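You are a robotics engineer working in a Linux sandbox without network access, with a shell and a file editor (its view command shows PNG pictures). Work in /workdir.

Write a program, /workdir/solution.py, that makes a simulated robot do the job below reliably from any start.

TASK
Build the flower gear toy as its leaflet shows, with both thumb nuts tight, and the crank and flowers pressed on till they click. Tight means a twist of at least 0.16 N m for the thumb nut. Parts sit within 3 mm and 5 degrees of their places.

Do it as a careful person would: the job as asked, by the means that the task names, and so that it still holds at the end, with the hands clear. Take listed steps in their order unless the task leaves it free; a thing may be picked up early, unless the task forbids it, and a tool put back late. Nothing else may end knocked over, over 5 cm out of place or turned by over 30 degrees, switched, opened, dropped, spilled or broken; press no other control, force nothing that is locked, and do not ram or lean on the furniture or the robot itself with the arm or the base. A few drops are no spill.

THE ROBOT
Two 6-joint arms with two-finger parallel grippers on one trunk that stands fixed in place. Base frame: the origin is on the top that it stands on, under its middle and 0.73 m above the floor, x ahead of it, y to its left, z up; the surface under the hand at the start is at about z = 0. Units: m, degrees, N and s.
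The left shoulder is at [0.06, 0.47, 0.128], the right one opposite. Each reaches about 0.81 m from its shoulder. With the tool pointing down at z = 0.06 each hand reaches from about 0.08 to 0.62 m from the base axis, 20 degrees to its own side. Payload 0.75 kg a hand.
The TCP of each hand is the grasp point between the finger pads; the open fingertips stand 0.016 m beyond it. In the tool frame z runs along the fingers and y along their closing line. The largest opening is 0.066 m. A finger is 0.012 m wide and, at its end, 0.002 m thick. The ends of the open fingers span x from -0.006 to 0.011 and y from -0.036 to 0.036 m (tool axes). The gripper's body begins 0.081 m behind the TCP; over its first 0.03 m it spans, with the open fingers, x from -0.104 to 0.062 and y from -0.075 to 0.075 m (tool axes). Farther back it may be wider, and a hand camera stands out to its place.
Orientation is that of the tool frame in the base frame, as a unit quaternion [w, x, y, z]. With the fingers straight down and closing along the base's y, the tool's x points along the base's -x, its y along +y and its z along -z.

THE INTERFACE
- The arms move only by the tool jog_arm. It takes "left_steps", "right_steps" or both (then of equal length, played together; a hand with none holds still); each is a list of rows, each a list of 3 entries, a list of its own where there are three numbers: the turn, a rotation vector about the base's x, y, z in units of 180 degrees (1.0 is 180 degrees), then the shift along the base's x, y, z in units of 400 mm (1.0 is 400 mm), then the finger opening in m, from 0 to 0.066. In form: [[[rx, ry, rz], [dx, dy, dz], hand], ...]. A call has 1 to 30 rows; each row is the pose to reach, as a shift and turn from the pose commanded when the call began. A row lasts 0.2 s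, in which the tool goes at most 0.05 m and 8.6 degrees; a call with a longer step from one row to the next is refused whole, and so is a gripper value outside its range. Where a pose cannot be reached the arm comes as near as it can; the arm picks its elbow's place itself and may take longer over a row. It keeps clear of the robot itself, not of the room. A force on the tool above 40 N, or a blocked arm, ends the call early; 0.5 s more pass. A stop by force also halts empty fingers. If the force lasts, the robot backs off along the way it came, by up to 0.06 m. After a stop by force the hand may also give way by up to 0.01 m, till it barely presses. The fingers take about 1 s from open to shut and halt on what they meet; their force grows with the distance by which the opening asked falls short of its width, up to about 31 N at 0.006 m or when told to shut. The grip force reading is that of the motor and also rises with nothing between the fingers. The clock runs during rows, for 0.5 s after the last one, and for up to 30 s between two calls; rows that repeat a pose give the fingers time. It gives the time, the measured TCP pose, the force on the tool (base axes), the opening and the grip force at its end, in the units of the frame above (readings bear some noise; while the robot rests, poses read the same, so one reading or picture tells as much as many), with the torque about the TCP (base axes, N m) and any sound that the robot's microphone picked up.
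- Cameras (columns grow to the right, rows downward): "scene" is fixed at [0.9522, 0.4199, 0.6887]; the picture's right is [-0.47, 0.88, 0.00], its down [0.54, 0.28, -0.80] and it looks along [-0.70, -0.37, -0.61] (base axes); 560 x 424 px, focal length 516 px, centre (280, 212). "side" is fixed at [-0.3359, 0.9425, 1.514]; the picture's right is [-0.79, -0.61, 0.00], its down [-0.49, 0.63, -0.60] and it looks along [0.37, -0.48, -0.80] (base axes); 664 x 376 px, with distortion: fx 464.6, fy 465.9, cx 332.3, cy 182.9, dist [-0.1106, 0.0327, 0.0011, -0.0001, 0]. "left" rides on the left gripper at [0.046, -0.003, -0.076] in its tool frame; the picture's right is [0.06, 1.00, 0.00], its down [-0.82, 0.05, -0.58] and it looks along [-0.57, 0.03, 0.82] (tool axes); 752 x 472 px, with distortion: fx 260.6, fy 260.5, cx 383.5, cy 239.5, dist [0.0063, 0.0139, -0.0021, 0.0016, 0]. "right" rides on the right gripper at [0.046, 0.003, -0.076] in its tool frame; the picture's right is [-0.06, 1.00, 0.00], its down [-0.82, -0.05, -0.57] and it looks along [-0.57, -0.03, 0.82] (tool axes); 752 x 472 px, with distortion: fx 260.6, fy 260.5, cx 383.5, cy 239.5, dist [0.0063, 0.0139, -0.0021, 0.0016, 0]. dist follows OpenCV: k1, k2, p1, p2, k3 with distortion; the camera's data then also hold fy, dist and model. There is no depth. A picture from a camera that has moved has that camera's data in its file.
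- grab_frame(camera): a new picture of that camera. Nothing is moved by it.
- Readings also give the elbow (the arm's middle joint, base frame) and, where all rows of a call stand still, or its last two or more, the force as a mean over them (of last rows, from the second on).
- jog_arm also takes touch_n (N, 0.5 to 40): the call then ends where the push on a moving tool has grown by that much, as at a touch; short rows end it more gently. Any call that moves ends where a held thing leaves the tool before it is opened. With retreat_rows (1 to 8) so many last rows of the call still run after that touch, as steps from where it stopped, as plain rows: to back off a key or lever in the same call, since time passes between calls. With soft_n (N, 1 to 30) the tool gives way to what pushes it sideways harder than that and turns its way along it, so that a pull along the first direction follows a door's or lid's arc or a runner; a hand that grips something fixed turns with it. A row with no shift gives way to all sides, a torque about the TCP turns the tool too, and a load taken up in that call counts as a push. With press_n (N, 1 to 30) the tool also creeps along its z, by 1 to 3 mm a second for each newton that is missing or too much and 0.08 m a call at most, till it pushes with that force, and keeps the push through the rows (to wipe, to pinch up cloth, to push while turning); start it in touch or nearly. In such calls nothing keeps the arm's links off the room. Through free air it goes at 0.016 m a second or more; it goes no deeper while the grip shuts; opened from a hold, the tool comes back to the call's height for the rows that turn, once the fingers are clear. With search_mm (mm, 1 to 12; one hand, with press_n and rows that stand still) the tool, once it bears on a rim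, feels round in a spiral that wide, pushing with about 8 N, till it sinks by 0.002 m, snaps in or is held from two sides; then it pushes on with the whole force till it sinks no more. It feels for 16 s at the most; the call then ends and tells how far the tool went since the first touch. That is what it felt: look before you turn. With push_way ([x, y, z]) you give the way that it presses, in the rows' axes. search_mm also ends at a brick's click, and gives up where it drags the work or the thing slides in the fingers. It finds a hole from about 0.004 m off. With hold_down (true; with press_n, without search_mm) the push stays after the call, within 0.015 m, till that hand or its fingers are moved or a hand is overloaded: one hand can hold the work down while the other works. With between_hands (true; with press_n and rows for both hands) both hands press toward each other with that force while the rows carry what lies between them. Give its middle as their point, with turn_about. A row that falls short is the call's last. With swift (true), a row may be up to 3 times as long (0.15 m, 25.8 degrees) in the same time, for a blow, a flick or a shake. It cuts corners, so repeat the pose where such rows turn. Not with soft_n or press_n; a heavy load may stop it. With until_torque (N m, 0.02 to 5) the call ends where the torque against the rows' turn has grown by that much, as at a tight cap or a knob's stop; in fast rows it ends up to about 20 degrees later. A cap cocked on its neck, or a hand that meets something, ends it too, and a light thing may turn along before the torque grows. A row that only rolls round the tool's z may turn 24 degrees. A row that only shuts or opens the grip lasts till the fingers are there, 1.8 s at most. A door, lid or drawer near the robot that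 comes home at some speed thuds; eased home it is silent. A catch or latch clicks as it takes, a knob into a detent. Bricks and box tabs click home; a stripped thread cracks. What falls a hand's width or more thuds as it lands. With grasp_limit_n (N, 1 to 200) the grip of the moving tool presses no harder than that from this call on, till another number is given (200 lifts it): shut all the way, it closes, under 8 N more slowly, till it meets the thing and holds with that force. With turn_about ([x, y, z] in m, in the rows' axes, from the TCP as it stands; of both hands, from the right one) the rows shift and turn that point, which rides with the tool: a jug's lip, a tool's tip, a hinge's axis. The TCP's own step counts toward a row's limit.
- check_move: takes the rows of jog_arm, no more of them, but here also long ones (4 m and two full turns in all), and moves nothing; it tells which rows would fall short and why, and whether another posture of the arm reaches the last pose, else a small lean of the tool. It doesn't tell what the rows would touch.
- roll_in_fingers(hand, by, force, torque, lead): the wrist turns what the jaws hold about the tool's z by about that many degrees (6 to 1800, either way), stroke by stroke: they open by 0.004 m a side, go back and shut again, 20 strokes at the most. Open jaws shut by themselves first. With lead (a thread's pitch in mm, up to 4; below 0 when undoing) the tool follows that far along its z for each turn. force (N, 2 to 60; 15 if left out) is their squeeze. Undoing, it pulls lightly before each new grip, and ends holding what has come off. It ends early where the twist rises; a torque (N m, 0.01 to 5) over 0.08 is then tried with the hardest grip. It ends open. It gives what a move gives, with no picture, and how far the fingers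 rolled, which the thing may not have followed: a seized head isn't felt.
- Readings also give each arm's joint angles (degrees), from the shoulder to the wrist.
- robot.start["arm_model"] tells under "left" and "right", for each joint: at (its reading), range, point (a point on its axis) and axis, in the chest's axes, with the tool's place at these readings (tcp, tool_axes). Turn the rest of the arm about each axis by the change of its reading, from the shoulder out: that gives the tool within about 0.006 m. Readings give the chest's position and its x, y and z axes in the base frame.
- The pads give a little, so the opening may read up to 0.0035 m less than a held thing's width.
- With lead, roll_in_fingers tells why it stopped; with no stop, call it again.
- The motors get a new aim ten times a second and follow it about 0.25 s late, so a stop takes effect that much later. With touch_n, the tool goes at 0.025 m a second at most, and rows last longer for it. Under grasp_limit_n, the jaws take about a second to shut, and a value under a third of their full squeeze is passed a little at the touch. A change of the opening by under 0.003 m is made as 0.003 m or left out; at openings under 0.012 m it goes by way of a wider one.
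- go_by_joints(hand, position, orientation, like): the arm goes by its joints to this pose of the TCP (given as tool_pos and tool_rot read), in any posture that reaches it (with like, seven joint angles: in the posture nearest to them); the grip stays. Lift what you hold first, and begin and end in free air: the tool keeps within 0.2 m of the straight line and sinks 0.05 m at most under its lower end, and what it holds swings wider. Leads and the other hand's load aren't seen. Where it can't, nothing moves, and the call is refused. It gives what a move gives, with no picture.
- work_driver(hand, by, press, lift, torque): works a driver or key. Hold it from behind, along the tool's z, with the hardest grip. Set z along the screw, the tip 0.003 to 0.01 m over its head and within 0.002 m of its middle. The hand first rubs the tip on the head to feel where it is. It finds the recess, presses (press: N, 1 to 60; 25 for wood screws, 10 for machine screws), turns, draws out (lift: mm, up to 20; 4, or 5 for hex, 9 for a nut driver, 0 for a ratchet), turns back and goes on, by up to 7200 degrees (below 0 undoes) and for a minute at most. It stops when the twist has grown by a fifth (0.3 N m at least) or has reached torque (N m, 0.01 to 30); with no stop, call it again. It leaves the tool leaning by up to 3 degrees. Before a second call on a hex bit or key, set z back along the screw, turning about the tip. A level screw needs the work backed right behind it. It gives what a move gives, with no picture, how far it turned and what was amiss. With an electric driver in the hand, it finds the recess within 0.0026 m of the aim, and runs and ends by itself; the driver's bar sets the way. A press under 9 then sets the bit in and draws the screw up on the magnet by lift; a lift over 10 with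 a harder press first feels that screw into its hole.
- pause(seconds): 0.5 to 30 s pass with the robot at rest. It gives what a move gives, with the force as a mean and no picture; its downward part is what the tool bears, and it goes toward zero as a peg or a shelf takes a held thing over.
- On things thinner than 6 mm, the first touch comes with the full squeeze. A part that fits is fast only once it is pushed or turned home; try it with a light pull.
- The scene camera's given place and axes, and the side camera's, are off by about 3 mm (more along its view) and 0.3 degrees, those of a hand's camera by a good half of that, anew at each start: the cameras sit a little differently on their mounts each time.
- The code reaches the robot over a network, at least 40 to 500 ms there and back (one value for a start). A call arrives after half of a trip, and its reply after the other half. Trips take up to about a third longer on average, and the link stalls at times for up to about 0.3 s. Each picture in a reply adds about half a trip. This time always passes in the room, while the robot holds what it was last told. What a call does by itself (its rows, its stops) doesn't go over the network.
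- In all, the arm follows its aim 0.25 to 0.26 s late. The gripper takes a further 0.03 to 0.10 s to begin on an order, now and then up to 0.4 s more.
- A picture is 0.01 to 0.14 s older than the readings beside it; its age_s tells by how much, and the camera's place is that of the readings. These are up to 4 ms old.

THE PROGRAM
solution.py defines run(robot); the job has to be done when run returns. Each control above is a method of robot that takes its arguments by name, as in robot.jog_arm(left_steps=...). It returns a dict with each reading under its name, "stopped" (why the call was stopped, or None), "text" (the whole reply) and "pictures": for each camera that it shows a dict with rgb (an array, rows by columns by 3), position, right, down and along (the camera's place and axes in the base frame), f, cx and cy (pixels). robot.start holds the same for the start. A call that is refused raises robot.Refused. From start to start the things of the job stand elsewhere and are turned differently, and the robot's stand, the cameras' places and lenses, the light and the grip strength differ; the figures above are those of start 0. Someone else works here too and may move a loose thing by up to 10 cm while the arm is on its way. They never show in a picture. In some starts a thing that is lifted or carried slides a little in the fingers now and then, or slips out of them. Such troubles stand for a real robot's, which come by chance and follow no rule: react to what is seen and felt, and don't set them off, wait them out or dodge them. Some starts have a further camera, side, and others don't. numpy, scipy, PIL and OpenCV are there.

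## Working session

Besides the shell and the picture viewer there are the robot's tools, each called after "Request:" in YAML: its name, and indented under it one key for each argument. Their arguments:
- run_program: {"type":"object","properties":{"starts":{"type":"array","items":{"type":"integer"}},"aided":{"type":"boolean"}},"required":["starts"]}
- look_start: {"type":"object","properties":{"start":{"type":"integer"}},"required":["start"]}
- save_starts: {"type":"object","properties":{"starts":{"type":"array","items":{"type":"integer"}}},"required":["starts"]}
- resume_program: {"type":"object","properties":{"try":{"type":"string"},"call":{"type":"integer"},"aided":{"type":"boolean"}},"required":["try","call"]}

Start 0 reads:
t: 0.0
left_tool_pos: [0.3348, 0.1087, 0.2171]
left_tool_rot: [-0.005, 0.003, 1.0, 0.007]
left_force: [-0.7, 0.8, -0.2]
left_moment: [-0.04, 0.04, -0.01]
left_width: 0.0659
left_finger_force: 0.1
left_joint angles: [52.7, 20.0, 0.0, 64.7, 0.0, 96.3, 52.4]
left_elbow: [0.1559, 0.344, 0.3889]
right_tool_pos: [0.3202, -0.1486, 0.2182]
right_tool_rot: [-0.004, -0.002, 1.0, -0.006]
right_force: [0.6, 0.3, -0.3]
right_moment: [0.04, -0.01, 0.0]
right_width: 0.0659
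right_finger_force: 0.1
right_joint angles: [51.0, 11.2, 0.0, 77.4, 0.0, 92.2, 50.7]
right_elbow: [0.1331, -0.379, 0.4111]
chest position: [-0.0002, 0.0, 0.128]
chest axes: [[1.0, -0.0004, 0.0], [0.0004, 1.0, 0.0], [0.0, 0.0, 1.0]]
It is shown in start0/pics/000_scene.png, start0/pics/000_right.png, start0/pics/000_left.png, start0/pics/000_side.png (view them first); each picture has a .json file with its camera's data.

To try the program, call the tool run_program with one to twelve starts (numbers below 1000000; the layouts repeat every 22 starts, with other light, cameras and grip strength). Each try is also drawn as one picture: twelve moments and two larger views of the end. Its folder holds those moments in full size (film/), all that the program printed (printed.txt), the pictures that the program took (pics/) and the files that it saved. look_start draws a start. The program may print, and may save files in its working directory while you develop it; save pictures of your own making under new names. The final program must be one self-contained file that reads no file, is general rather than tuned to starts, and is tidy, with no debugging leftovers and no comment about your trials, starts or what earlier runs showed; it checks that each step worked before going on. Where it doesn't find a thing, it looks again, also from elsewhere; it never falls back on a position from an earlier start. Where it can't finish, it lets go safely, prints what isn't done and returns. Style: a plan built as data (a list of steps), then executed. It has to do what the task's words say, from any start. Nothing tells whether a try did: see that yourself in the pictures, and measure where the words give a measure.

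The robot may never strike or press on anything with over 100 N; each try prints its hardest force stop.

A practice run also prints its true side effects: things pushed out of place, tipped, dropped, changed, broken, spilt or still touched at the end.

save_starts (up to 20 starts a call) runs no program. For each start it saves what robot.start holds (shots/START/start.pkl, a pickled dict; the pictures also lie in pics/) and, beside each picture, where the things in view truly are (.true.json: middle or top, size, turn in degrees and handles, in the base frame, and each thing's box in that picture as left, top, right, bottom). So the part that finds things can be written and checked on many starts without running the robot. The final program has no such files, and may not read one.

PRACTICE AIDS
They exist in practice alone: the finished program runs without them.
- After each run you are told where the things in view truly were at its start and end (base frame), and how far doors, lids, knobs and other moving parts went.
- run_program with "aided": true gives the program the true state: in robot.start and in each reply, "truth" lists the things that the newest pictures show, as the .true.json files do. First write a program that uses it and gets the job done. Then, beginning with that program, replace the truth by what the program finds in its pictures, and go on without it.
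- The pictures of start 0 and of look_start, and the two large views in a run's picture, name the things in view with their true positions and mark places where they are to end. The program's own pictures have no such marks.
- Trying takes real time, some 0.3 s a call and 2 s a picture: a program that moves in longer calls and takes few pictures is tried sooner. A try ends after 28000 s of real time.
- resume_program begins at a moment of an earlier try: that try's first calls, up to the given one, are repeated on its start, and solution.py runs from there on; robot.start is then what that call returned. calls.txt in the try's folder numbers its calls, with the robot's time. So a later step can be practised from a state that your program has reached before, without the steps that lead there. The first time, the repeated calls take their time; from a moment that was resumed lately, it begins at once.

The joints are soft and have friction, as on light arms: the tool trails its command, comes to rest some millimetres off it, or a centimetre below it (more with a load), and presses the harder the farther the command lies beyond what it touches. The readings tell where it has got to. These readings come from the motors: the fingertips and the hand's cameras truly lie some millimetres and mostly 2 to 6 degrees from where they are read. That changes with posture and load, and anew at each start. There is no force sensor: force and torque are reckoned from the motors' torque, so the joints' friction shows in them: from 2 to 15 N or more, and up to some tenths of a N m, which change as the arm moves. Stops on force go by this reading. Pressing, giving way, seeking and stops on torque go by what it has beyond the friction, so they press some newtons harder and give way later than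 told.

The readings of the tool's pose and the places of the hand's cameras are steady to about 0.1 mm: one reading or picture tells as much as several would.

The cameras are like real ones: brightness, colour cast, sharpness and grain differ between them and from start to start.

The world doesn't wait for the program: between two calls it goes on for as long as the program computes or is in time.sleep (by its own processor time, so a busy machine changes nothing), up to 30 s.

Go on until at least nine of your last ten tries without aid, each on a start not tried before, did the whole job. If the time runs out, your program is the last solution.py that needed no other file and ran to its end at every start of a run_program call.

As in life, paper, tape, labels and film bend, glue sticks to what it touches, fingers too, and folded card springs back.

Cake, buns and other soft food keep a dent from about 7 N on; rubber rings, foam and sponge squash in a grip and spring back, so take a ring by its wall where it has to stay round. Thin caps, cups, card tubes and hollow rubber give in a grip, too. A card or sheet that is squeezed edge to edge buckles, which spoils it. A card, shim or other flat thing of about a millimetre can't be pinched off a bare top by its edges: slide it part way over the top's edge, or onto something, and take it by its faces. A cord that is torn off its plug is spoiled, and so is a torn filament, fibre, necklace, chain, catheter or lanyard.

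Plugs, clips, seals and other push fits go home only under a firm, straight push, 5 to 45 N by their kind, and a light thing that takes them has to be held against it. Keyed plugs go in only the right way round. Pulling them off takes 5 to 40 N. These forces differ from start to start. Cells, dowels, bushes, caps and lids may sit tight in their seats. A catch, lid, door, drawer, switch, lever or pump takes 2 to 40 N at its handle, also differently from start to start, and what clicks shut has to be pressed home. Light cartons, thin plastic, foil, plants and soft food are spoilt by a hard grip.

```bash
cd /workdir; ls -laR . | head -60; nproc; free -g; python3 --version; pip list 2>/dev/null | head -60
```

```text
.:
total 16
drwxr-xr-x  4 agent agent 4096 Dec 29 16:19 .
drwxr-xr-x 22 root  root  4096 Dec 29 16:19 ..
drwxr-xr-x  2 agent agent 4096 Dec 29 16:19 pics
drwxr-xr-x  3 agent agent 4096 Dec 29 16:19 start0

./pics:
total 8
drwxr-xr-x 2 agent agent 4096 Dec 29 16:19 .
drwxr-xr-x 4 agent agent 4096 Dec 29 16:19 ..

./start0:
total 12
drwxr-xr-x 3 agent agent 4096 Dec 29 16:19 .
drwxr-xr-x 4 agent agent 4096 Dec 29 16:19 ..
drwxr-xr-x 2 agent agent 4096 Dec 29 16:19 pics

./start0/pics:
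total 1784
drwxr-xr-x 2 agent agent   4096 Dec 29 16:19 .
drwxr-xr-x 3 agent agent   4096 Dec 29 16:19 ..
-rw-r--r-- 1 agent agent    276 Jan  1  1970 000_left.json
-rw-r--r-- 1 agent agent 488927 Jan  1  1970 000_left.png
-rw-r--r-- 1 agent agent    278 Jan  1  1970 000_right.json
-rw-r--r-- 1 agent agent 466903 Jan  1  1970 000_right.png
-rw-r--r-- 1 agent agent    197 Jan  1  1970 000_scene.json
-rw-r--r-- 1 agent agent 444648 Jan  1  1970 000_scene.png
-rw-r--r-- 1 agent agent    277 Jan  1  1970 000_side.json
-rw-r--r-- 1 agent agent 397018 Jan  1  1970 000_side.png
2
               total        used        free      shared  buff/cache   available
Mem:               3           0           3           0           0           3
Swap:              0           0           0
Python 3.13.15
```

View /workdir/start0/pics/000_scene.png

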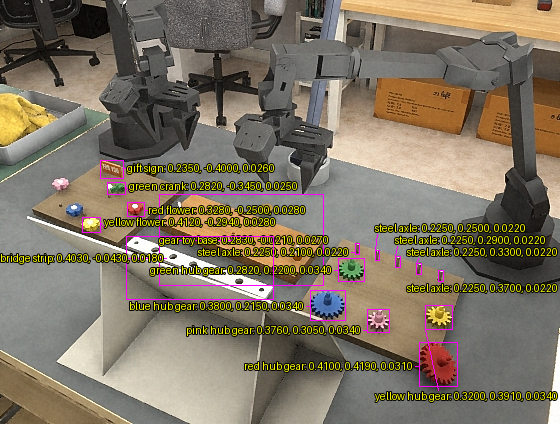

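View /workdir/start0/pics/000_right.png

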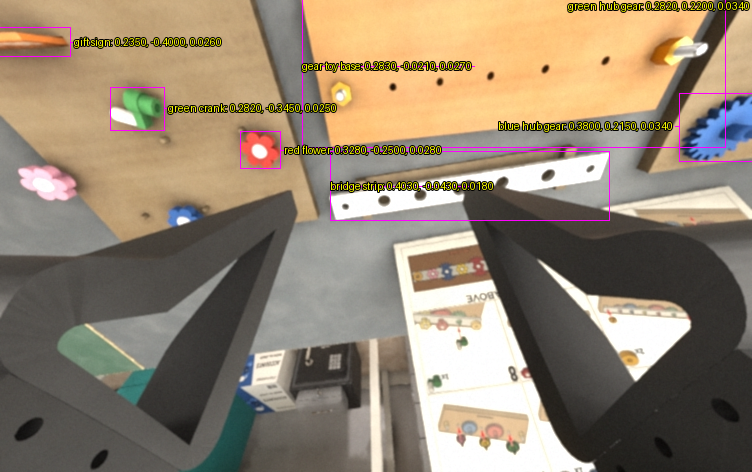

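View /workdir/start0/pics/000_left.png

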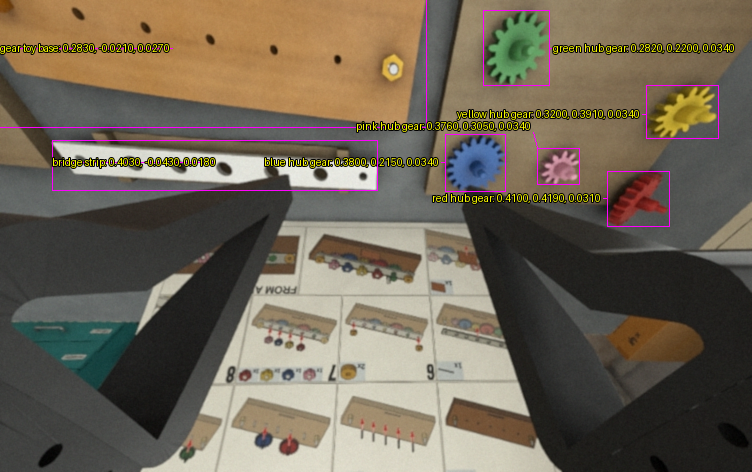

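View /workdir/start0/pics/000_side.png

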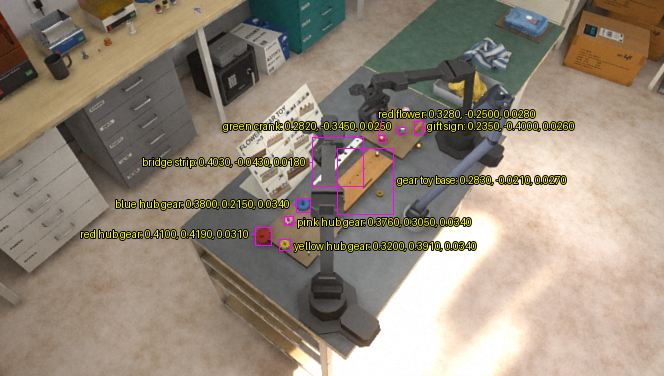

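Request:
save_starts:
  starts: [0,1,2,3,4,5,6,7,8,9,10,11,12,13,14,15,16,17,18,19]

```text
shots/0: start.pkl, pics/000_scene.true.json, pics/000_right.true.json, pics/000_left.true.json, pics/000_side.true.json
shots/1: start.pkl, pics/000_scene.true.json, pics/000_right.true.json, pics/000_left.true.json, pics/000_side.true.json
shots/2: start.pkl, pics/000_scene.true.json, pics/000_right.true.json, pics/000_left.true.json, pics/000_side.true.json
shots/3: start.pkl, pics/000_scene.true.json, pics/000_right.true.json, pics/000_left.true.json, pics/000_side.true.json
shots/4: start.pkl, pics/000_scene.true.json, pics/000_right.true.json, pics/000_left.true.json, pics/000_side.true.json
shots/5: start.pkl, pics/000_scene.true.json, pics/000_right.true.json, pics/000_left.true.json, pics/000_side.true.json
shots/6: start.pkl, pics/000_scene.true.json, pics/000_right.true.json, pics/000_left.true.json, pics/000_side.true.json
shots/7: start.pkl, pics/000_scene.true.json, pics/000_right.true.json, pics/000_left.true.json, pics/000_side.true.json
shots/8: start.pkl, pics/000_scene.true.json, pics/000_right.true.json, pics/000_left.true.json, pics/000_side.true.json
shots/9: start.pkl, pics/000_scene.true.json, pics/000_right.true.json, pics/000_left.true.json, pics/000_side.true.json
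shots/10: start.pkl, pics/000_scene.true.json, pics/000_right.true.json, pics/000_left.true.json, pics/000_side.true.json
shots/11: start.pkl, pics/000_scene.true.json, pics/000_right.true.json, pics/000_left.true.json, pics/000_side.true.json
shots/12: start.pkl, pics/000_scene.true.json, pics/000_right.true.json, pics/000_left.true.json, pics/000_side.true.json
shots/13: start.pkl, pics/000_scene.true.json, pics/000_right.true.json, pics/000_left.true.json, pics/000_side.true.json
shots/14: start.pkl, pics/000_scene.true.json, pics/000_right.true.json, pics/000_left.true.json, pics/000_side.true.json
shots/15: start.pkl, pics/000_scene.true.json, pics/000_right.true.json, pics/000_left.true.json, pics/000_side.true.json
shots/16: start.pkl, pics/000_scene.true.json, pics/000_right.true.json, pics/000_left.true.json, pics/000_side.true.json
shots/17: start.pkl, pics/000_scene.true.json, pics/000_right.true.json, pics/000_left.true.json, pics/000_side.true.json
shots/18: start.pkl, pics/000_scene.true.json, pics/000_right.true.json, pics/000_left.true.json, pics/000_side.true.json
shots/19: start.pkl, pics/000_scene.true.json, pics/000_right.true.json, pics/000_left.true.json, pics/000_side.true.json
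```

```bash
cd /workdir; cat start0/pics/*.json; python3 -c "
import numpy, scipy, cv2, PIL; print(numpy.__version__, scipy.__version__, cv2.__version__, PIL.__version__)"; df -h . ; python3 -c "import matplotlib; print(matplotlib.__version__)"
```

```text
{"position": [0.2893, 0.1046, 0.2945], "right": [-0.0551, 0.9984, 0.0133], "down": [0.8234, 0.0378, 0.5663], "along": [0.5648, 0.0421, -0.8242], "f": 260.6, "cx": 383.5, "cy": 239.5, "fy": 260.5, "dist": [0.0063, 0.0139, -0.0021, 0.0016, 0], "model": "radial", "age_s": 0.086}{"position": [0.2739, -0.145, 0.2954], "right": [0.0549, 0.9984, -0.0138], "down": [0.8228, -0.0374, 0.5671], "along": [0.5657, -0.0426, -0.8235], "f": 260.6, "cx": 383.5, "cy": 239.5, "fy": 260.5, "dist": [0.0063, 0.0139, -0.0021, 0.0016, 0], "model": "radial", "age_s": 0.101}{"position": [0.9522, 0.4199, 0.6887], "right": [-0.4663, 0.8846, 0.0], "down": [0.5367, 0.2829, -0.795], "along": [-0.7032, -0.3707, -0.6067], "f": 515.6, "cx": 280.0, "cy": 212.0, "age_s": 0.095}{"position": [-0.3359, 0.9425, 1.514], "right": [-0.7927, -0.6096, 0.0], "down": [-0.4872, 0.6336, -0.601], "along": [0.3664, -0.4764, -0.7992], "f": 464.6, "cx": 332.3, "cy": 182.9, "fy": 465.9, "dist": [-0.1106, 0.0327, 0.0011, -0.0001, 0], "model": "radial", "age_s": 0.092}2.3.5 1.16.1 4.12.0 12.3.0
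Filesystem      Size  Used Avail Use% Mounted on
/dev/vda        252G  1.5G   80G   2% /Traceback (most recent call last):
  File "<string>", line 1, in <module>
    import matplotlib; print(matplotlib.__version__)
    ^^^^^^^^^^^^^^^^^
ModuleNotFoundError: No module named 'matplotlib'
```

Request:
save_starts:
  starts: [20,21,22,23,24,25]

```text
shots/20: start.pkl, pics/000_scene.true.json, pics/000_right.true.json, pics/000_left.true.json, pics/000_side.true.json
shots/21: start.pkl, pics/000_scene.true.json, pics/000_right.true.json, pics/000_left.true.json, pics/000_side.true.json
shots/22: start.pkl, pics/000_scene.true.json, pics/000_right.true.json, pics/000_left.true.json, pics/000_side.true.json
shots/23: start.pkl, pics/000_scene.true.json, pics/000_right.true.json, pics/000_left.true.json, pics/000_side.true.json
shots/24: start.pkl, pics/000_scene.true.json, pics/000_right.true.json, pics/000_left.true.json, pics/000_side.true.json
shots/25: start.pkl, pics/000_scene.true.json, pics/000_right.true.json, pics/000_left.true.json, pics/000_side.true.json
```

```bash
cd /workdir; ls shots/0 shots/0/pics; python3 - <<'E'
import json,pickle
for c in ['scene','right','left','side']:
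    print(c)
    d=json.load(open(f'shots/0/pics/000_{c}.true.json'))
    if isinstance(d,dict):
        for k,v in d.items(): print(k,v)
    else:
        for x in d: print(x)
s=pickle.load(open('shots/0/start.pkl','rb'))
for k,v in s.items():
    if k=='pictures':
        for c,p in v.items(): print(c,{a:(b if a!='rgb' else b.shape) for a,b in p.items()})
    else: print(k,':',v)
E
```

```text
shots/0:
pics
start.pkl

shots/0/pics:
000_left.json
000_left.png
000_left.true.json
000_right.json
000_right.png
000_right.true.json
000_scene.json
000_scene.png
000_scene.true.json
000_side.json
000_side.png
000_side.true.json
scene
time_s 0.0
things [{'name': 'gear toy base', 'centre': [0.283, -0.021, 0.027], 'size': [0.32, 0.116, 0.054], 'yaw': -92.0, 'tilt': 0, 'foot_top_z': [0.0, 0.055], 'box': [159, 194, 323, 285]}, {'name': 'steel axle', 'centre': [0.225, 0.37, 0.022], 'size': [0.006, 0.006, 0.034], 'yaw': -90.0, 'tilt': 0, 'foot_top_z': [0.005, 0.039], 'box': [438, 270, 443, 281]}, {'name': 'green hub gear', 'centre': [0.282, 0.22, 0.034], 'size': [0.047, 0.047, 0.034], 'yaw': 115.0, 'tilt': 0, 'foot_top_z': [0.017, 0.051], 'box': [338, 258, 364, 281]}, {'name': 'steel axle', 'centre': [0.225, 0.33, 0.022], 'size': [0.006, 0.006, 0.034], 'yaw': -90.0, 'tilt': 0, 'foot_top_z': [0.005, 0.039], 'box': [416, 263, 421, 274]}, {'name': 'red hub gear', 'centre': [0.41, 0.419, 0.031], 'size': [0.065, 0.065, 0.034], 'yaw': -84.0, 'tilt': 30, 'foot_top_z': [-0.001, 0.064], 'box': [419, 342, 457, 386]}, {'name': 'steel axle', 'centre': [0.225, 0.29, 0.022], 'size': [0.006, 0.006, 0.034], 'yaw': -90.0, 'tilt': 0, 'foot_top_z': [0.005, 0.039], 'box': [395, 256, 400, 267]}, {'name': 'yellow hub gear', 'centre': [0.32, 0.391, 0.034], 'size': [0.041, 0.041, 0.034], 'yaw': -133.0, 'tilt':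 0, 'foot_top_z': [0.017, 0.051], 'box': [425, 305, 452, 329]}, {'name': 'steel axle', 'centre': [0.225, 0.25, 0.022], 'size': [0.006, 0.006, 0.034], 'yaw': -90.0, 'tilt': 0, 'foot_top_z': [0.005, 0.039], 'box': [375, 250, 379, 260]}, {'name': 'blue hub gear', 'centre': [0.38, 0.215, 0.034], 'size': [0.059, 0.059, 0.034], 'yaw': -39.0, 'tilt': 0, 'foot_top_z': [0.017, 0.051], 'box': [310, 290, 345, 320]}, {'name': 'steel axle', 'centre': [0.225, 0.21, 0.022], 'size': [0.006, 0.006, 0.034], 'yaw': -90.0, 'tilt': 0, 'foot_top_z': [0.005, 0.039], 'box': [355, 243, 359, 254]}, {'name': 'pink hub gear', 'centre': [0.376, 0.305, 0.034], 'size': [0.035, 0.034, 0.034], 'yaw': -134.0, 'tilt': 0, 'foot_top_z': [0.017, 0.051], 'box': [367, 309, 389, 332]}, {'name': 'bridge strip', 'centre': [0.403, -0.043, 0.018], 'size': [0.31, 0.03, 0.007], 'yaw': -89.0, 'tilt': 0, 'foot_top_z': [0.014, 0.021], 'box': [126, 236, 273, 299]}, {'name': 'gift sign', 'centre': [0.235, -0.4, 0.026], 'size': [0.06, 0.004, 0.042], 'yaw': -90.0, 'tilt': 0, 'foot_top_z': [0.005, 0.047], 'box': [100, 160, 123, 178]}, {'name': 'green crank', 'centre': [0.282, -0.345, 0.025], 'size': [0.032, 0.019, 0.036], 'yaw': -24.0, 'tilt': 90, 'foot_top_z': [0.013, 0.037], 'box': [107, 182, 125, 194]}, {'name': 'red flower', 'centre': [0.328, -0.25, 0.028], 'size': [0.033, 0.033, 0.022], 'yaw': -172.0, 'tilt': 0, 'foot_top_z': [0.017, 0.039], 'box': [127, 202, 144, 216]}, {'name': 'yellow flower', 'centre': [0.412, -0.294, 0.028], 'size': [0.033, 0.033, 0.022], 'yaw': -161.0, 'tilt': 0, 'foot_top_z': [0.017, 0.039], 'box': [82, 217, 100, 232]}]
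right
time_s 0.0
things [{'name': 'gear toy base', 'centre': [0.283, -0.021, 0.027], 'size': [0.32, 0.116, 0.054], 'yaw': -92.0, 'tilt': 0, 'foot_top_z': [0.0, 0.055], 'box': [302, -20, 725, 147]}, {'name': 'steel axle', 'centre': [0.225, 0.37, 0.022], 'size': [0.006, 0.006, 0.034], 'yaw': -90.0, 'tilt': 0, 'foot_top_z': [0.005, 0.039]}, {'name': 'green hub gear', 'centre': [0.282, 0.22, 0.034], 'size': [0.047, 0.047, 0.034], 'yaw': 115.0, 'tilt': 0, 'foot_top_z': [0.017, 0.051], 'box': [772, -30, 815, 32]}, {'name': 'steel axle', 'centre': [0.225, 0.33, 0.022], 'size': [0.006, 0.006, 0.034], 'yaw': -90.0, 'tilt': 0, 'foot_top_z': [0.005, 0.039]}, {'name': 'red hub gear', 'centre': [0.41, 0.419, 0.031], 'size': [0.065, 0.065, 0.034], 'yaw': -84.0, 'tilt': 30, 'foot_top_z': [-0.001, 0.064]}, {'name': 'steel axle', 'centre': [0.225, 0.29, 0.022], 'size': [0.006, 0.006, 0.034], 'yaw': -90.0, 'tilt': 0, 'foot_top_z': [0.005, 0.039]}, {'name': 'yellow hub gear', 'centre': [0.32, 0.391, 0.034], 'size': [0.041, 0.041, 0.034], 'yaw': -133.0, 'tilt': 0, 'foot_top_z': [0.017, 0.051]}, {'name': 'steel axle', 'centre': [0.225, 0.25, 0.022], 'size': [0.006, 0.006, 0.034], 'yaw': -90.0, 'tilt': 0, 'foot_top_z': [0.005, 0.039]}, {'name': 'blue hub gear', 'centre': [0.38, 0.215, 0.034], 'size': [0.059, 0.059, 0.034], 'yaw': -39.0, 'tilt': 0, 'foot_top_z': [0.017, 0.051], 'box': [679, 93, 774, 161]}, {'name': 'steel axle', 'centre': [0.225, 0.21, 0.022], 'size': [0.006, 0.006, 0.034], 'yaw': -90.0, 'tilt': 0, 'foot_top_z': [0.005, 0.039]}, {'name': 'pink hub gear', 'centre': [0.376, 0.305, 0.034], 'size': [0.035, 0.034, 0.034], 'yaw': -134.0, 'tilt': 0, 'foot_top_z': [0.017, 0.051]}, {'name': 'bridge strip', 'centre': [0.403, -0.043, 0.018], 'size': [0.31, 0.03, 0.007], 'yaw': -89.0, 'tilt':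 0, 'foot_top_z': [0.014, 0.021], 'box': [330, 151, 609, 220]}, {'name': 'gift sign', 'centre': [0.235, -0.4, 0.026], 'size': [0.06, 0.004, 0.042], 'yaw': -90.0, 'tilt': 0, 'foot_top_z': [0.005, 0.047], 'box': [-34, 27, 70, 56]}, {'name': 'green crank', 'centre': [0.282, -0.345, 0.025], 'size': [0.032, 0.019, 0.036], 'yaw': -24.0, 'tilt': 90, 'foot_top_z': [0.013, 0.037], 'box': [110, 87, 164, 130]}, {'name': 'red flower', 'centre': [0.328, -0.25, 0.028], 'size': [0.033, 0.033, 0.022], 'yaw': -172.0, 'tilt': 0, 'foot_top_z': [0.017, 0.039], 'box': [240, 131, 280, 168]}, {'name': 'yellow flower', 'centre': [0.412, -0.294, 0.028], 'size': [0.033, 0.033, 0.022], 'yaw': -161.0, 'tilt': 0, 'foot_top_z': [0.017, 0.039]}]
left
time_s 0.0
things [{'name': 'gear toy base', 'centre': [0.283, -0.021, 0.027], 'size': [0.32, 0.116, 0.054], 'yaw': -92.0, 'tilt': 0, 'foot_top_z': [0.0, 0.055], 'box': [-43, -30, 426, 127]}, {'name': 'steel axle', 'centre': [0.225, 0.37, 0.022], 'size': [0.006, 0.006, 0.034], 'yaw': -90.0, 'tilt': 0, 'foot_top_z': [0.005, 0.039]}, {'name': 'green hub gear', 'centre': [0.282, 0.22, 0.034], 'size': [0.047, 0.047, 0.034], 'yaw': 115.0, 'tilt': 0, 'foot_top_z': [0.017, 0.051], 'box': [483, 10, 549, 85]}, {'name': 'steel axle', 'centre': [0.225, 0.33, 0.022], 'size': [0.006, 0.006, 0.034], 'yaw': -90.0, 'tilt': 0, 'foot_top_z': [0.005, 0.039]}, {'name': 'red hub gear', 'centre': [0.41, 0.419, 0.031], 'size': [0.065, 0.065, 0.034], 'yaw': -84.0, 'tilt': 30, 'foot_top_z': [-0.001, 0.064], 'box': [607, 171, 669, 226]}, {'name': 'steel axle', 'centre': [0.225, 0.29, 0.022], 'size': [0.006, 0.006, 0.034], 'yaw': -90.0, 'tilt': 0, 'foot_top_z': [0.005, 0.039]}, {'name': 'yellow hub gear', 'centre': [0.32, 0.391, 0.034], 'size': [0.041, 0.041, 0.034], 'yaw': -133.0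, 'tilt': 0, 'foot_top_z': [0.017, 0.051], 'box': [646, 85, 718, 138]}, {'name': 'steel axle', 'centre': [0.225, 0.25, 0.022], 'size': [0.006, 0.006, 0.034], 'yaw': -90.0, 'tilt': 0, 'foot_top_z': [0.005, 0.039]}, {'name': 'blue hub gear', 'centre': [0.38, 0.215, 0.034], 'size': [0.059, 0.059, 0.034], 'yaw': -39.0, 'tilt': 0, 'foot_top_z': [0.017, 0.051], 'box': [445, 134, 505, 191]}, {'name': 'steel axle', 'centre': [0.225, 0.21, 0.022], 'size': [0.006, 0.006, 0.034], 'yaw': -90.0, 'tilt': 0, 'foot_top_z': [0.005, 0.039]}, {'name': 'pink hub gear', 'centre': [0.376, 0.305, 0.034], 'size': [0.035, 0.034, 0.034], 'yaw': -134.0, 'tilt': 0, 'foot_top_z': [0.017, 0.051], 'box': [537, 148, 579, 184]}, {'name': 'bridge strip', 'centre': [0.403, -0.043, 0.018], 'size': [0.31, 0.03, 0.007], 'yaw': -89.0, 'tilt': 0, 'foot_top_z': [0.014, 0.021], 'box': [52, 140, 377, 190]}, {'name': 'gift sign', 'centre': [0.235, -0.4, 0.026], 'size': [0.06, 0.004, 0.042], 'yaw': -90.0, 'tilt': 0, 'foot_top_z': [0.005, 0.047]}, {'name': 'green crank', 'centre': [0.282, -0.345, 0.025], 'size': [0.032, 0.019, 0.036], 'yaw': -24.0, 'tilt': 90, 'foot_top_z': [0.013, 0.037]}, {'name': 'red flower', 'centre': [0.328, -0.25, 0.028], 'size': [0.033, 0.033, 0.022], 'yaw': -172.0, 'tilt': 0, 'foot_top_z': [0.017, 0.039]}, {'name': 'yellow flower', 'centre': [0.412, -0.294, 0.028], 'size': [0.033, 0.033, 0.022], 'yaw': -161.0, 'tilt': 0, 'foot_top_z': [0.017, 0.039]}]
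side
time_s 0.0
things [{'name': 'gear toy base', 'centre': [0.283, -0.021, 0.027], 'size': [0.32, 0.116, 0.054], 'yaw': -92.0, 'tilt': 0, 'foot_top_z': [0.0, 0.055], 'box': [337, 148, 393, 214]}, {'name': 'steel axle', 'centre': [0.225, 0.37, 0.022], 'size': [0.006, 0.006, 0.034], 'yaw': -90.0, 'tilt': 0, 'foot_top_z': [0.005, 0.039]}, {'name': 'green hub gear', 'centre': [0.282, 0.22, 0.034], 'size': [0.047, 0.047, 0.034], 'yaw': 115.0, 'tilt': 0, 'foot_top_z': [0.017, 0.051]}, {'name': 'steel axle', 'centre': [0.225, 0.33, 0.022], 'size': [0.006, 0.006, 0.034], 'yaw': -90.0, 'tilt': 0, 'foot_top_z': [0.005, 0.039]}, {'name': 'red hub gear', 'centre': [0.41, 0.419, 0.031], 'size': [0.065, 0.065, 0.034], 'yaw': -84.0, 'tilt': 30, 'foot_top_z': [-0.001, 0.064], 'box': [255, 227, 271, 245]}, {'name': 'steel axle', 'centre': [0.225, 0.29, 0.022], 'size': [0.006, 0.006, 0.034], 'yaw': -90.0, 'tilt': 0, 'foot_top_z': [0.005, 0.039]}, {'name': 'yellow hub gear', 'centre': [0.32, 0.391, 0.034], 'size': [0.041, 0.041, 0.034], 'yaw': -133.0, 'tilt': 0, 'foot_top_z': [0.017, 0.051], 'box': [279, 239, 290, 250]}, {'name': 'steel axle', 'centre': [0.225, 0.25, 0.022], 'size': [0.006, 0.006, 0.034], 'yaw': -90.0, 'tilt': 0, 'foot_top_z': [0.005, 0.039]}, {'name': 'blue hub gear', 'centre': [0.38, 0.215, 0.034], 'size': [0.059, 0.059, 0.034], 'yaw': -39.0, 'tilt': 0, 'foot_top_z': [0.017, 0.051], 'box': [296, 198, 310, 212]}, {'name': 'steel axle', 'centre': [0.225, 0.21, 0.022], 'size': [0.006, 0.006, 0.034], 'yaw': -90.0, 'tilt': 0, 'foot_top_z': [0.005, 0.039]}, {'name': 'pink hub gear', 'centre': [0.376, 0.305, 0.034], 'size': [0.035, 0.034, 0.034], 'yaw': -134.0, 'tilt': 0, 'foot_top_z': [0.017, 0.051], 'box': [284, 216, 293, 225]}, {'name': 'bridge strip', 'centre': [0.403, -0.043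, 0.018], 'size': [0.31, 0.03, 0.007], 'yaw': -89.0, 'tilt': 0, 'foot_top_z': [0.014, 0.021], 'box': [312, 137, 363, 186]}, {'name': 'gift sign', 'centre': [0.235, -0.4, 0.026], 'size': [0.06, 0.004, 0.042], 'yaw': -90.0, 'tilt': 0, 'foot_top_z': [0.005, 0.047], 'box': [414, 121, 423, 134]}, {'name': 'green crank', 'centre': [0.282, -0.345, 0.025], 'size': [0.032, 0.019, 0.036], 'yaw': -24.0, 'tilt': 90, 'foot_top_z': [0.013, 0.037], 'box': [398, 127, 405, 135]}, {'name': 'red flower', 'centre': [0.328, -0.25, 0.028], 'size': [0.033, 0.033, 0.022], 'yaw': -172.0, 'tilt': 0, 'foot_top_z': [0.017, 0.039], 'box': [378, 135, 385, 142]}, {'name': 'yellow flower', 'centre': [0.412, -0.294, 0.028], 'size': [0.033, 0.033, 0.022], 'yaw': -161.0, 'tilt': 0, 'foot_top_z': [0.017, 0.039]}]
stopped : None
text : t: 0.0
left_tool_pos: [0.3348, 0.1087, 0.2171]
left_tool_rot: [-0.005, 0.003, 1.0, 0.007]
left_force: [-0.7, 0.8, -0.2]
left_moment: [-0.04, 0.04, -0.01]
left_width: 0.0659
left_finger_force: 0.1
left_joint angles: [52.7, 20.0, 0.0, 64.7, 0.0, 96.3, 52.4]
left_elbow: [0.1559, 0.344, 0.3889]
right_tool_pos: [0.3202, -0.1486, 0.2182]
right_tool_rot: [-0.004, -0.002, 1.0, -0.006]
right_force: [0.6, 0.3, -0.3]
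right_moment: [0.04, -0.01, 0.0]
right_width: 0.0659
right_finger_force: 0.1
right_joint angles: [51.0, 11.2, 0.0, 77.4, 0.0, 92.2, 50.7]
right_elbow: [0.1331, -0.379, 0.4111]
chest position: [-0.0002, 0.0, 0.128]
chest axes: [[1.0, -0.0004, 0.0], [0.0004, 1.0, 0.0], [0.0, 0.0, 1.0]]
t : 0.0
left_tool_pos : [0.3348, 0.1087, 0.2171]
left_tool_rot : [-0.005, 0.003, 1.0, 0.007]
left_force : [-0.7, 0.8, -0.2]
left_moment : [-0.04, 0.04, -0.01]
left_width : 0.0659
left_finger_force : 0.1
left_joint angles : [52.7, 20.0, 0.0, 64.7, 0.0, 96.3, 52.4]
left_elbow : [0.1559, 0.344, 0.3889]
right_tool_pos : [0.3202, -0.1486, 0.2182]
right_tool_rot : [-0.004, -0.002, 1.0, -0.006]
right_force : [0.6, 0.3, -0.3]
right_moment : [0.04, -0.01, 0.0]
right_width : 0.0659
right_finger_force : 0.1
right_joint angles : [51.0, 11.2, 0.0, 77.4, 0.0, 92.2, 50.7]
right_elbow : [0.1331, -0.379, 0.4111]
chest position : [-0.0002, 0.0, 0.128]
chest axes : [[1.0, -0.0004, 0.0], [0.0004, 1.0, 0.0], [0.0, 0.0, 1.0]]
scene {'position': array([0.9522, 0.4199, 0.6887]), 'right': array([-0.4663,  0.8846,  0.    ]), 'down': array([ 0.5367,  0.2829, -0.795 ]), 'along': array([-0.7032, -0.3707, -0.6067]), 'f': 515.6, 'cx': 280.0, 'cy': 212.0, 'age_s': 0.095, 'rgb': (424, 560, 3)}
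right {'position': array([ 0.2739, -0.145 ,  0.2954]), 'right': array([ 0.0549,  0.9984, -0.0138]), 'down': array([ 0.8228, -0.0374,  0.5671]), 'along': array([ 0.5657, -0.0426, -0.8235]), 'f': 260.6, 'cx': 383.5, 'cy': 239.5, 'fy': 260.5, 'dist': array([ 0.0063,  0.0139, -0.0021,  0.0016,  0.    ]), 'model': 'radial', 'age_s': 0.101, 'rgb': (472, 752, 3)}
left {'position': array([0.2893, 0.1046, 0.2945]), 'right': array([-0.0551,  0.9984,  0.0133]), 'down': array([0.8234, 0.0378, 0.5663]), 'along': array([ 0.5648,  0.0421, -0.8242]), 'f': 260.6, 'cx': 383.5, 'cy': 239.5, 'fy': 260.5, 'dist': array([ 0.0063,  0.0139, -0.0021,  0.0016,  0.    ]), 'model': 'radial', 'age_s': 0.086, 'rgb': (472, 752, 3)}
side {'position': array([-0.3359,  0.9425,  1.514 ]), 'right': array([-0.7927, -0.6096,  0.    ]), 'down': array([-0.4872,  0.6336, -0.601 ]), 'along': array([ 0.3664, -0.4764, -0.7992]), 'f': 464.6, 'cx': 332.3, 'cy': 182.9, 'fy': 465.9, 'dist': array([-1.106e-01,  3.270e-02,  1.100e-03, -1.000e-04,  0.000e+00]), 'model': 'radial', 'age_s': 0.092, 'rgb': (376, 664, 3)}
arm_model : {'left': {'at': [52.73, 20.04, 0.0, 64.71, -0.01, 96.28, 52.39], 'range': [[-175.0, 175.0], [-104.0, 70.0], [0.0, 0.0], [2.0, 178.0], [-175.0, 175.0], [-105.0, 126.0], [-175.0, 175.0]], 'point': [[0.06, 0.47, -0.048], [0.06, 0.47, 0.0], [0.06, 0.47, 0.0], [0.1561, 0.3437, 0.2615], [0.2767, 0.1852, 0.2798], [0.337, 0.1059, 0.2889], [0.3359, 0.1075, 0.1842]], 'axis': [[0.0, 0.0, -1.0], [0.7958, 0.6056, 0.0], [0.0, 0.0, 0.0], [0.7958, 0.6056, 0.0], [-0.603, 0.7924, -0.0916], [0.7958, 0.6056, 0.0002], [0.0107, -0.0144, 0.9998]], 'slides': [False, False, False, False, False, False, False], 'tcp': [0.335, 0.1088, 0.0892], 'tool_axes': [[-0.9999, 0.0051, 0.01], [0.0052, 0.9999, 0.0144], [-0.0099, 0.0144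, -0.9998]]}, 'right': {'at': [51.03, 11.22, 0.0, 77.39, 0.0, 92.25, 50.74], 'range': [[-175.0, 175.0], [-104.0, 70.0], [0.0, 0.0], [2.0, 178.0], [-175.0, 175.0], [-105.0, 126.0], [-175.0, 175.0]], 'point': [[0.06, -0.47, -0.048], [0.06, -0.47, 0.0], [0.06, -0.47, 0.0], [0.1335, -0.3792, 0.2827], [0.2592, -0.2237, 0.2875], [0.3221, -0.146, 0.29], [0.3211, -0.1472, 0.1852]], 'axis': [[0.0, 0.0, 1.0], [-0.7775, 0.6289, 0.0], [0.0, 0.0, 0.0], [-0.7775, 0.6289, 0.0], [0.6287, 0.7773, 0.0242], [-0.7775, 0.6289, 0.0], [-0.0095, -0.0117, -0.9999]], 'slides': [False, False, False, False, False, False, False], 'tcp': [0.3203, -0.1483, 0.0902], 'tool_axes': [[-1.0, -0.0042, 0.0087], [-0.0043, 0.9999, -0.0116], [-0.0087, -0.0117, -0.9999]]}}
```

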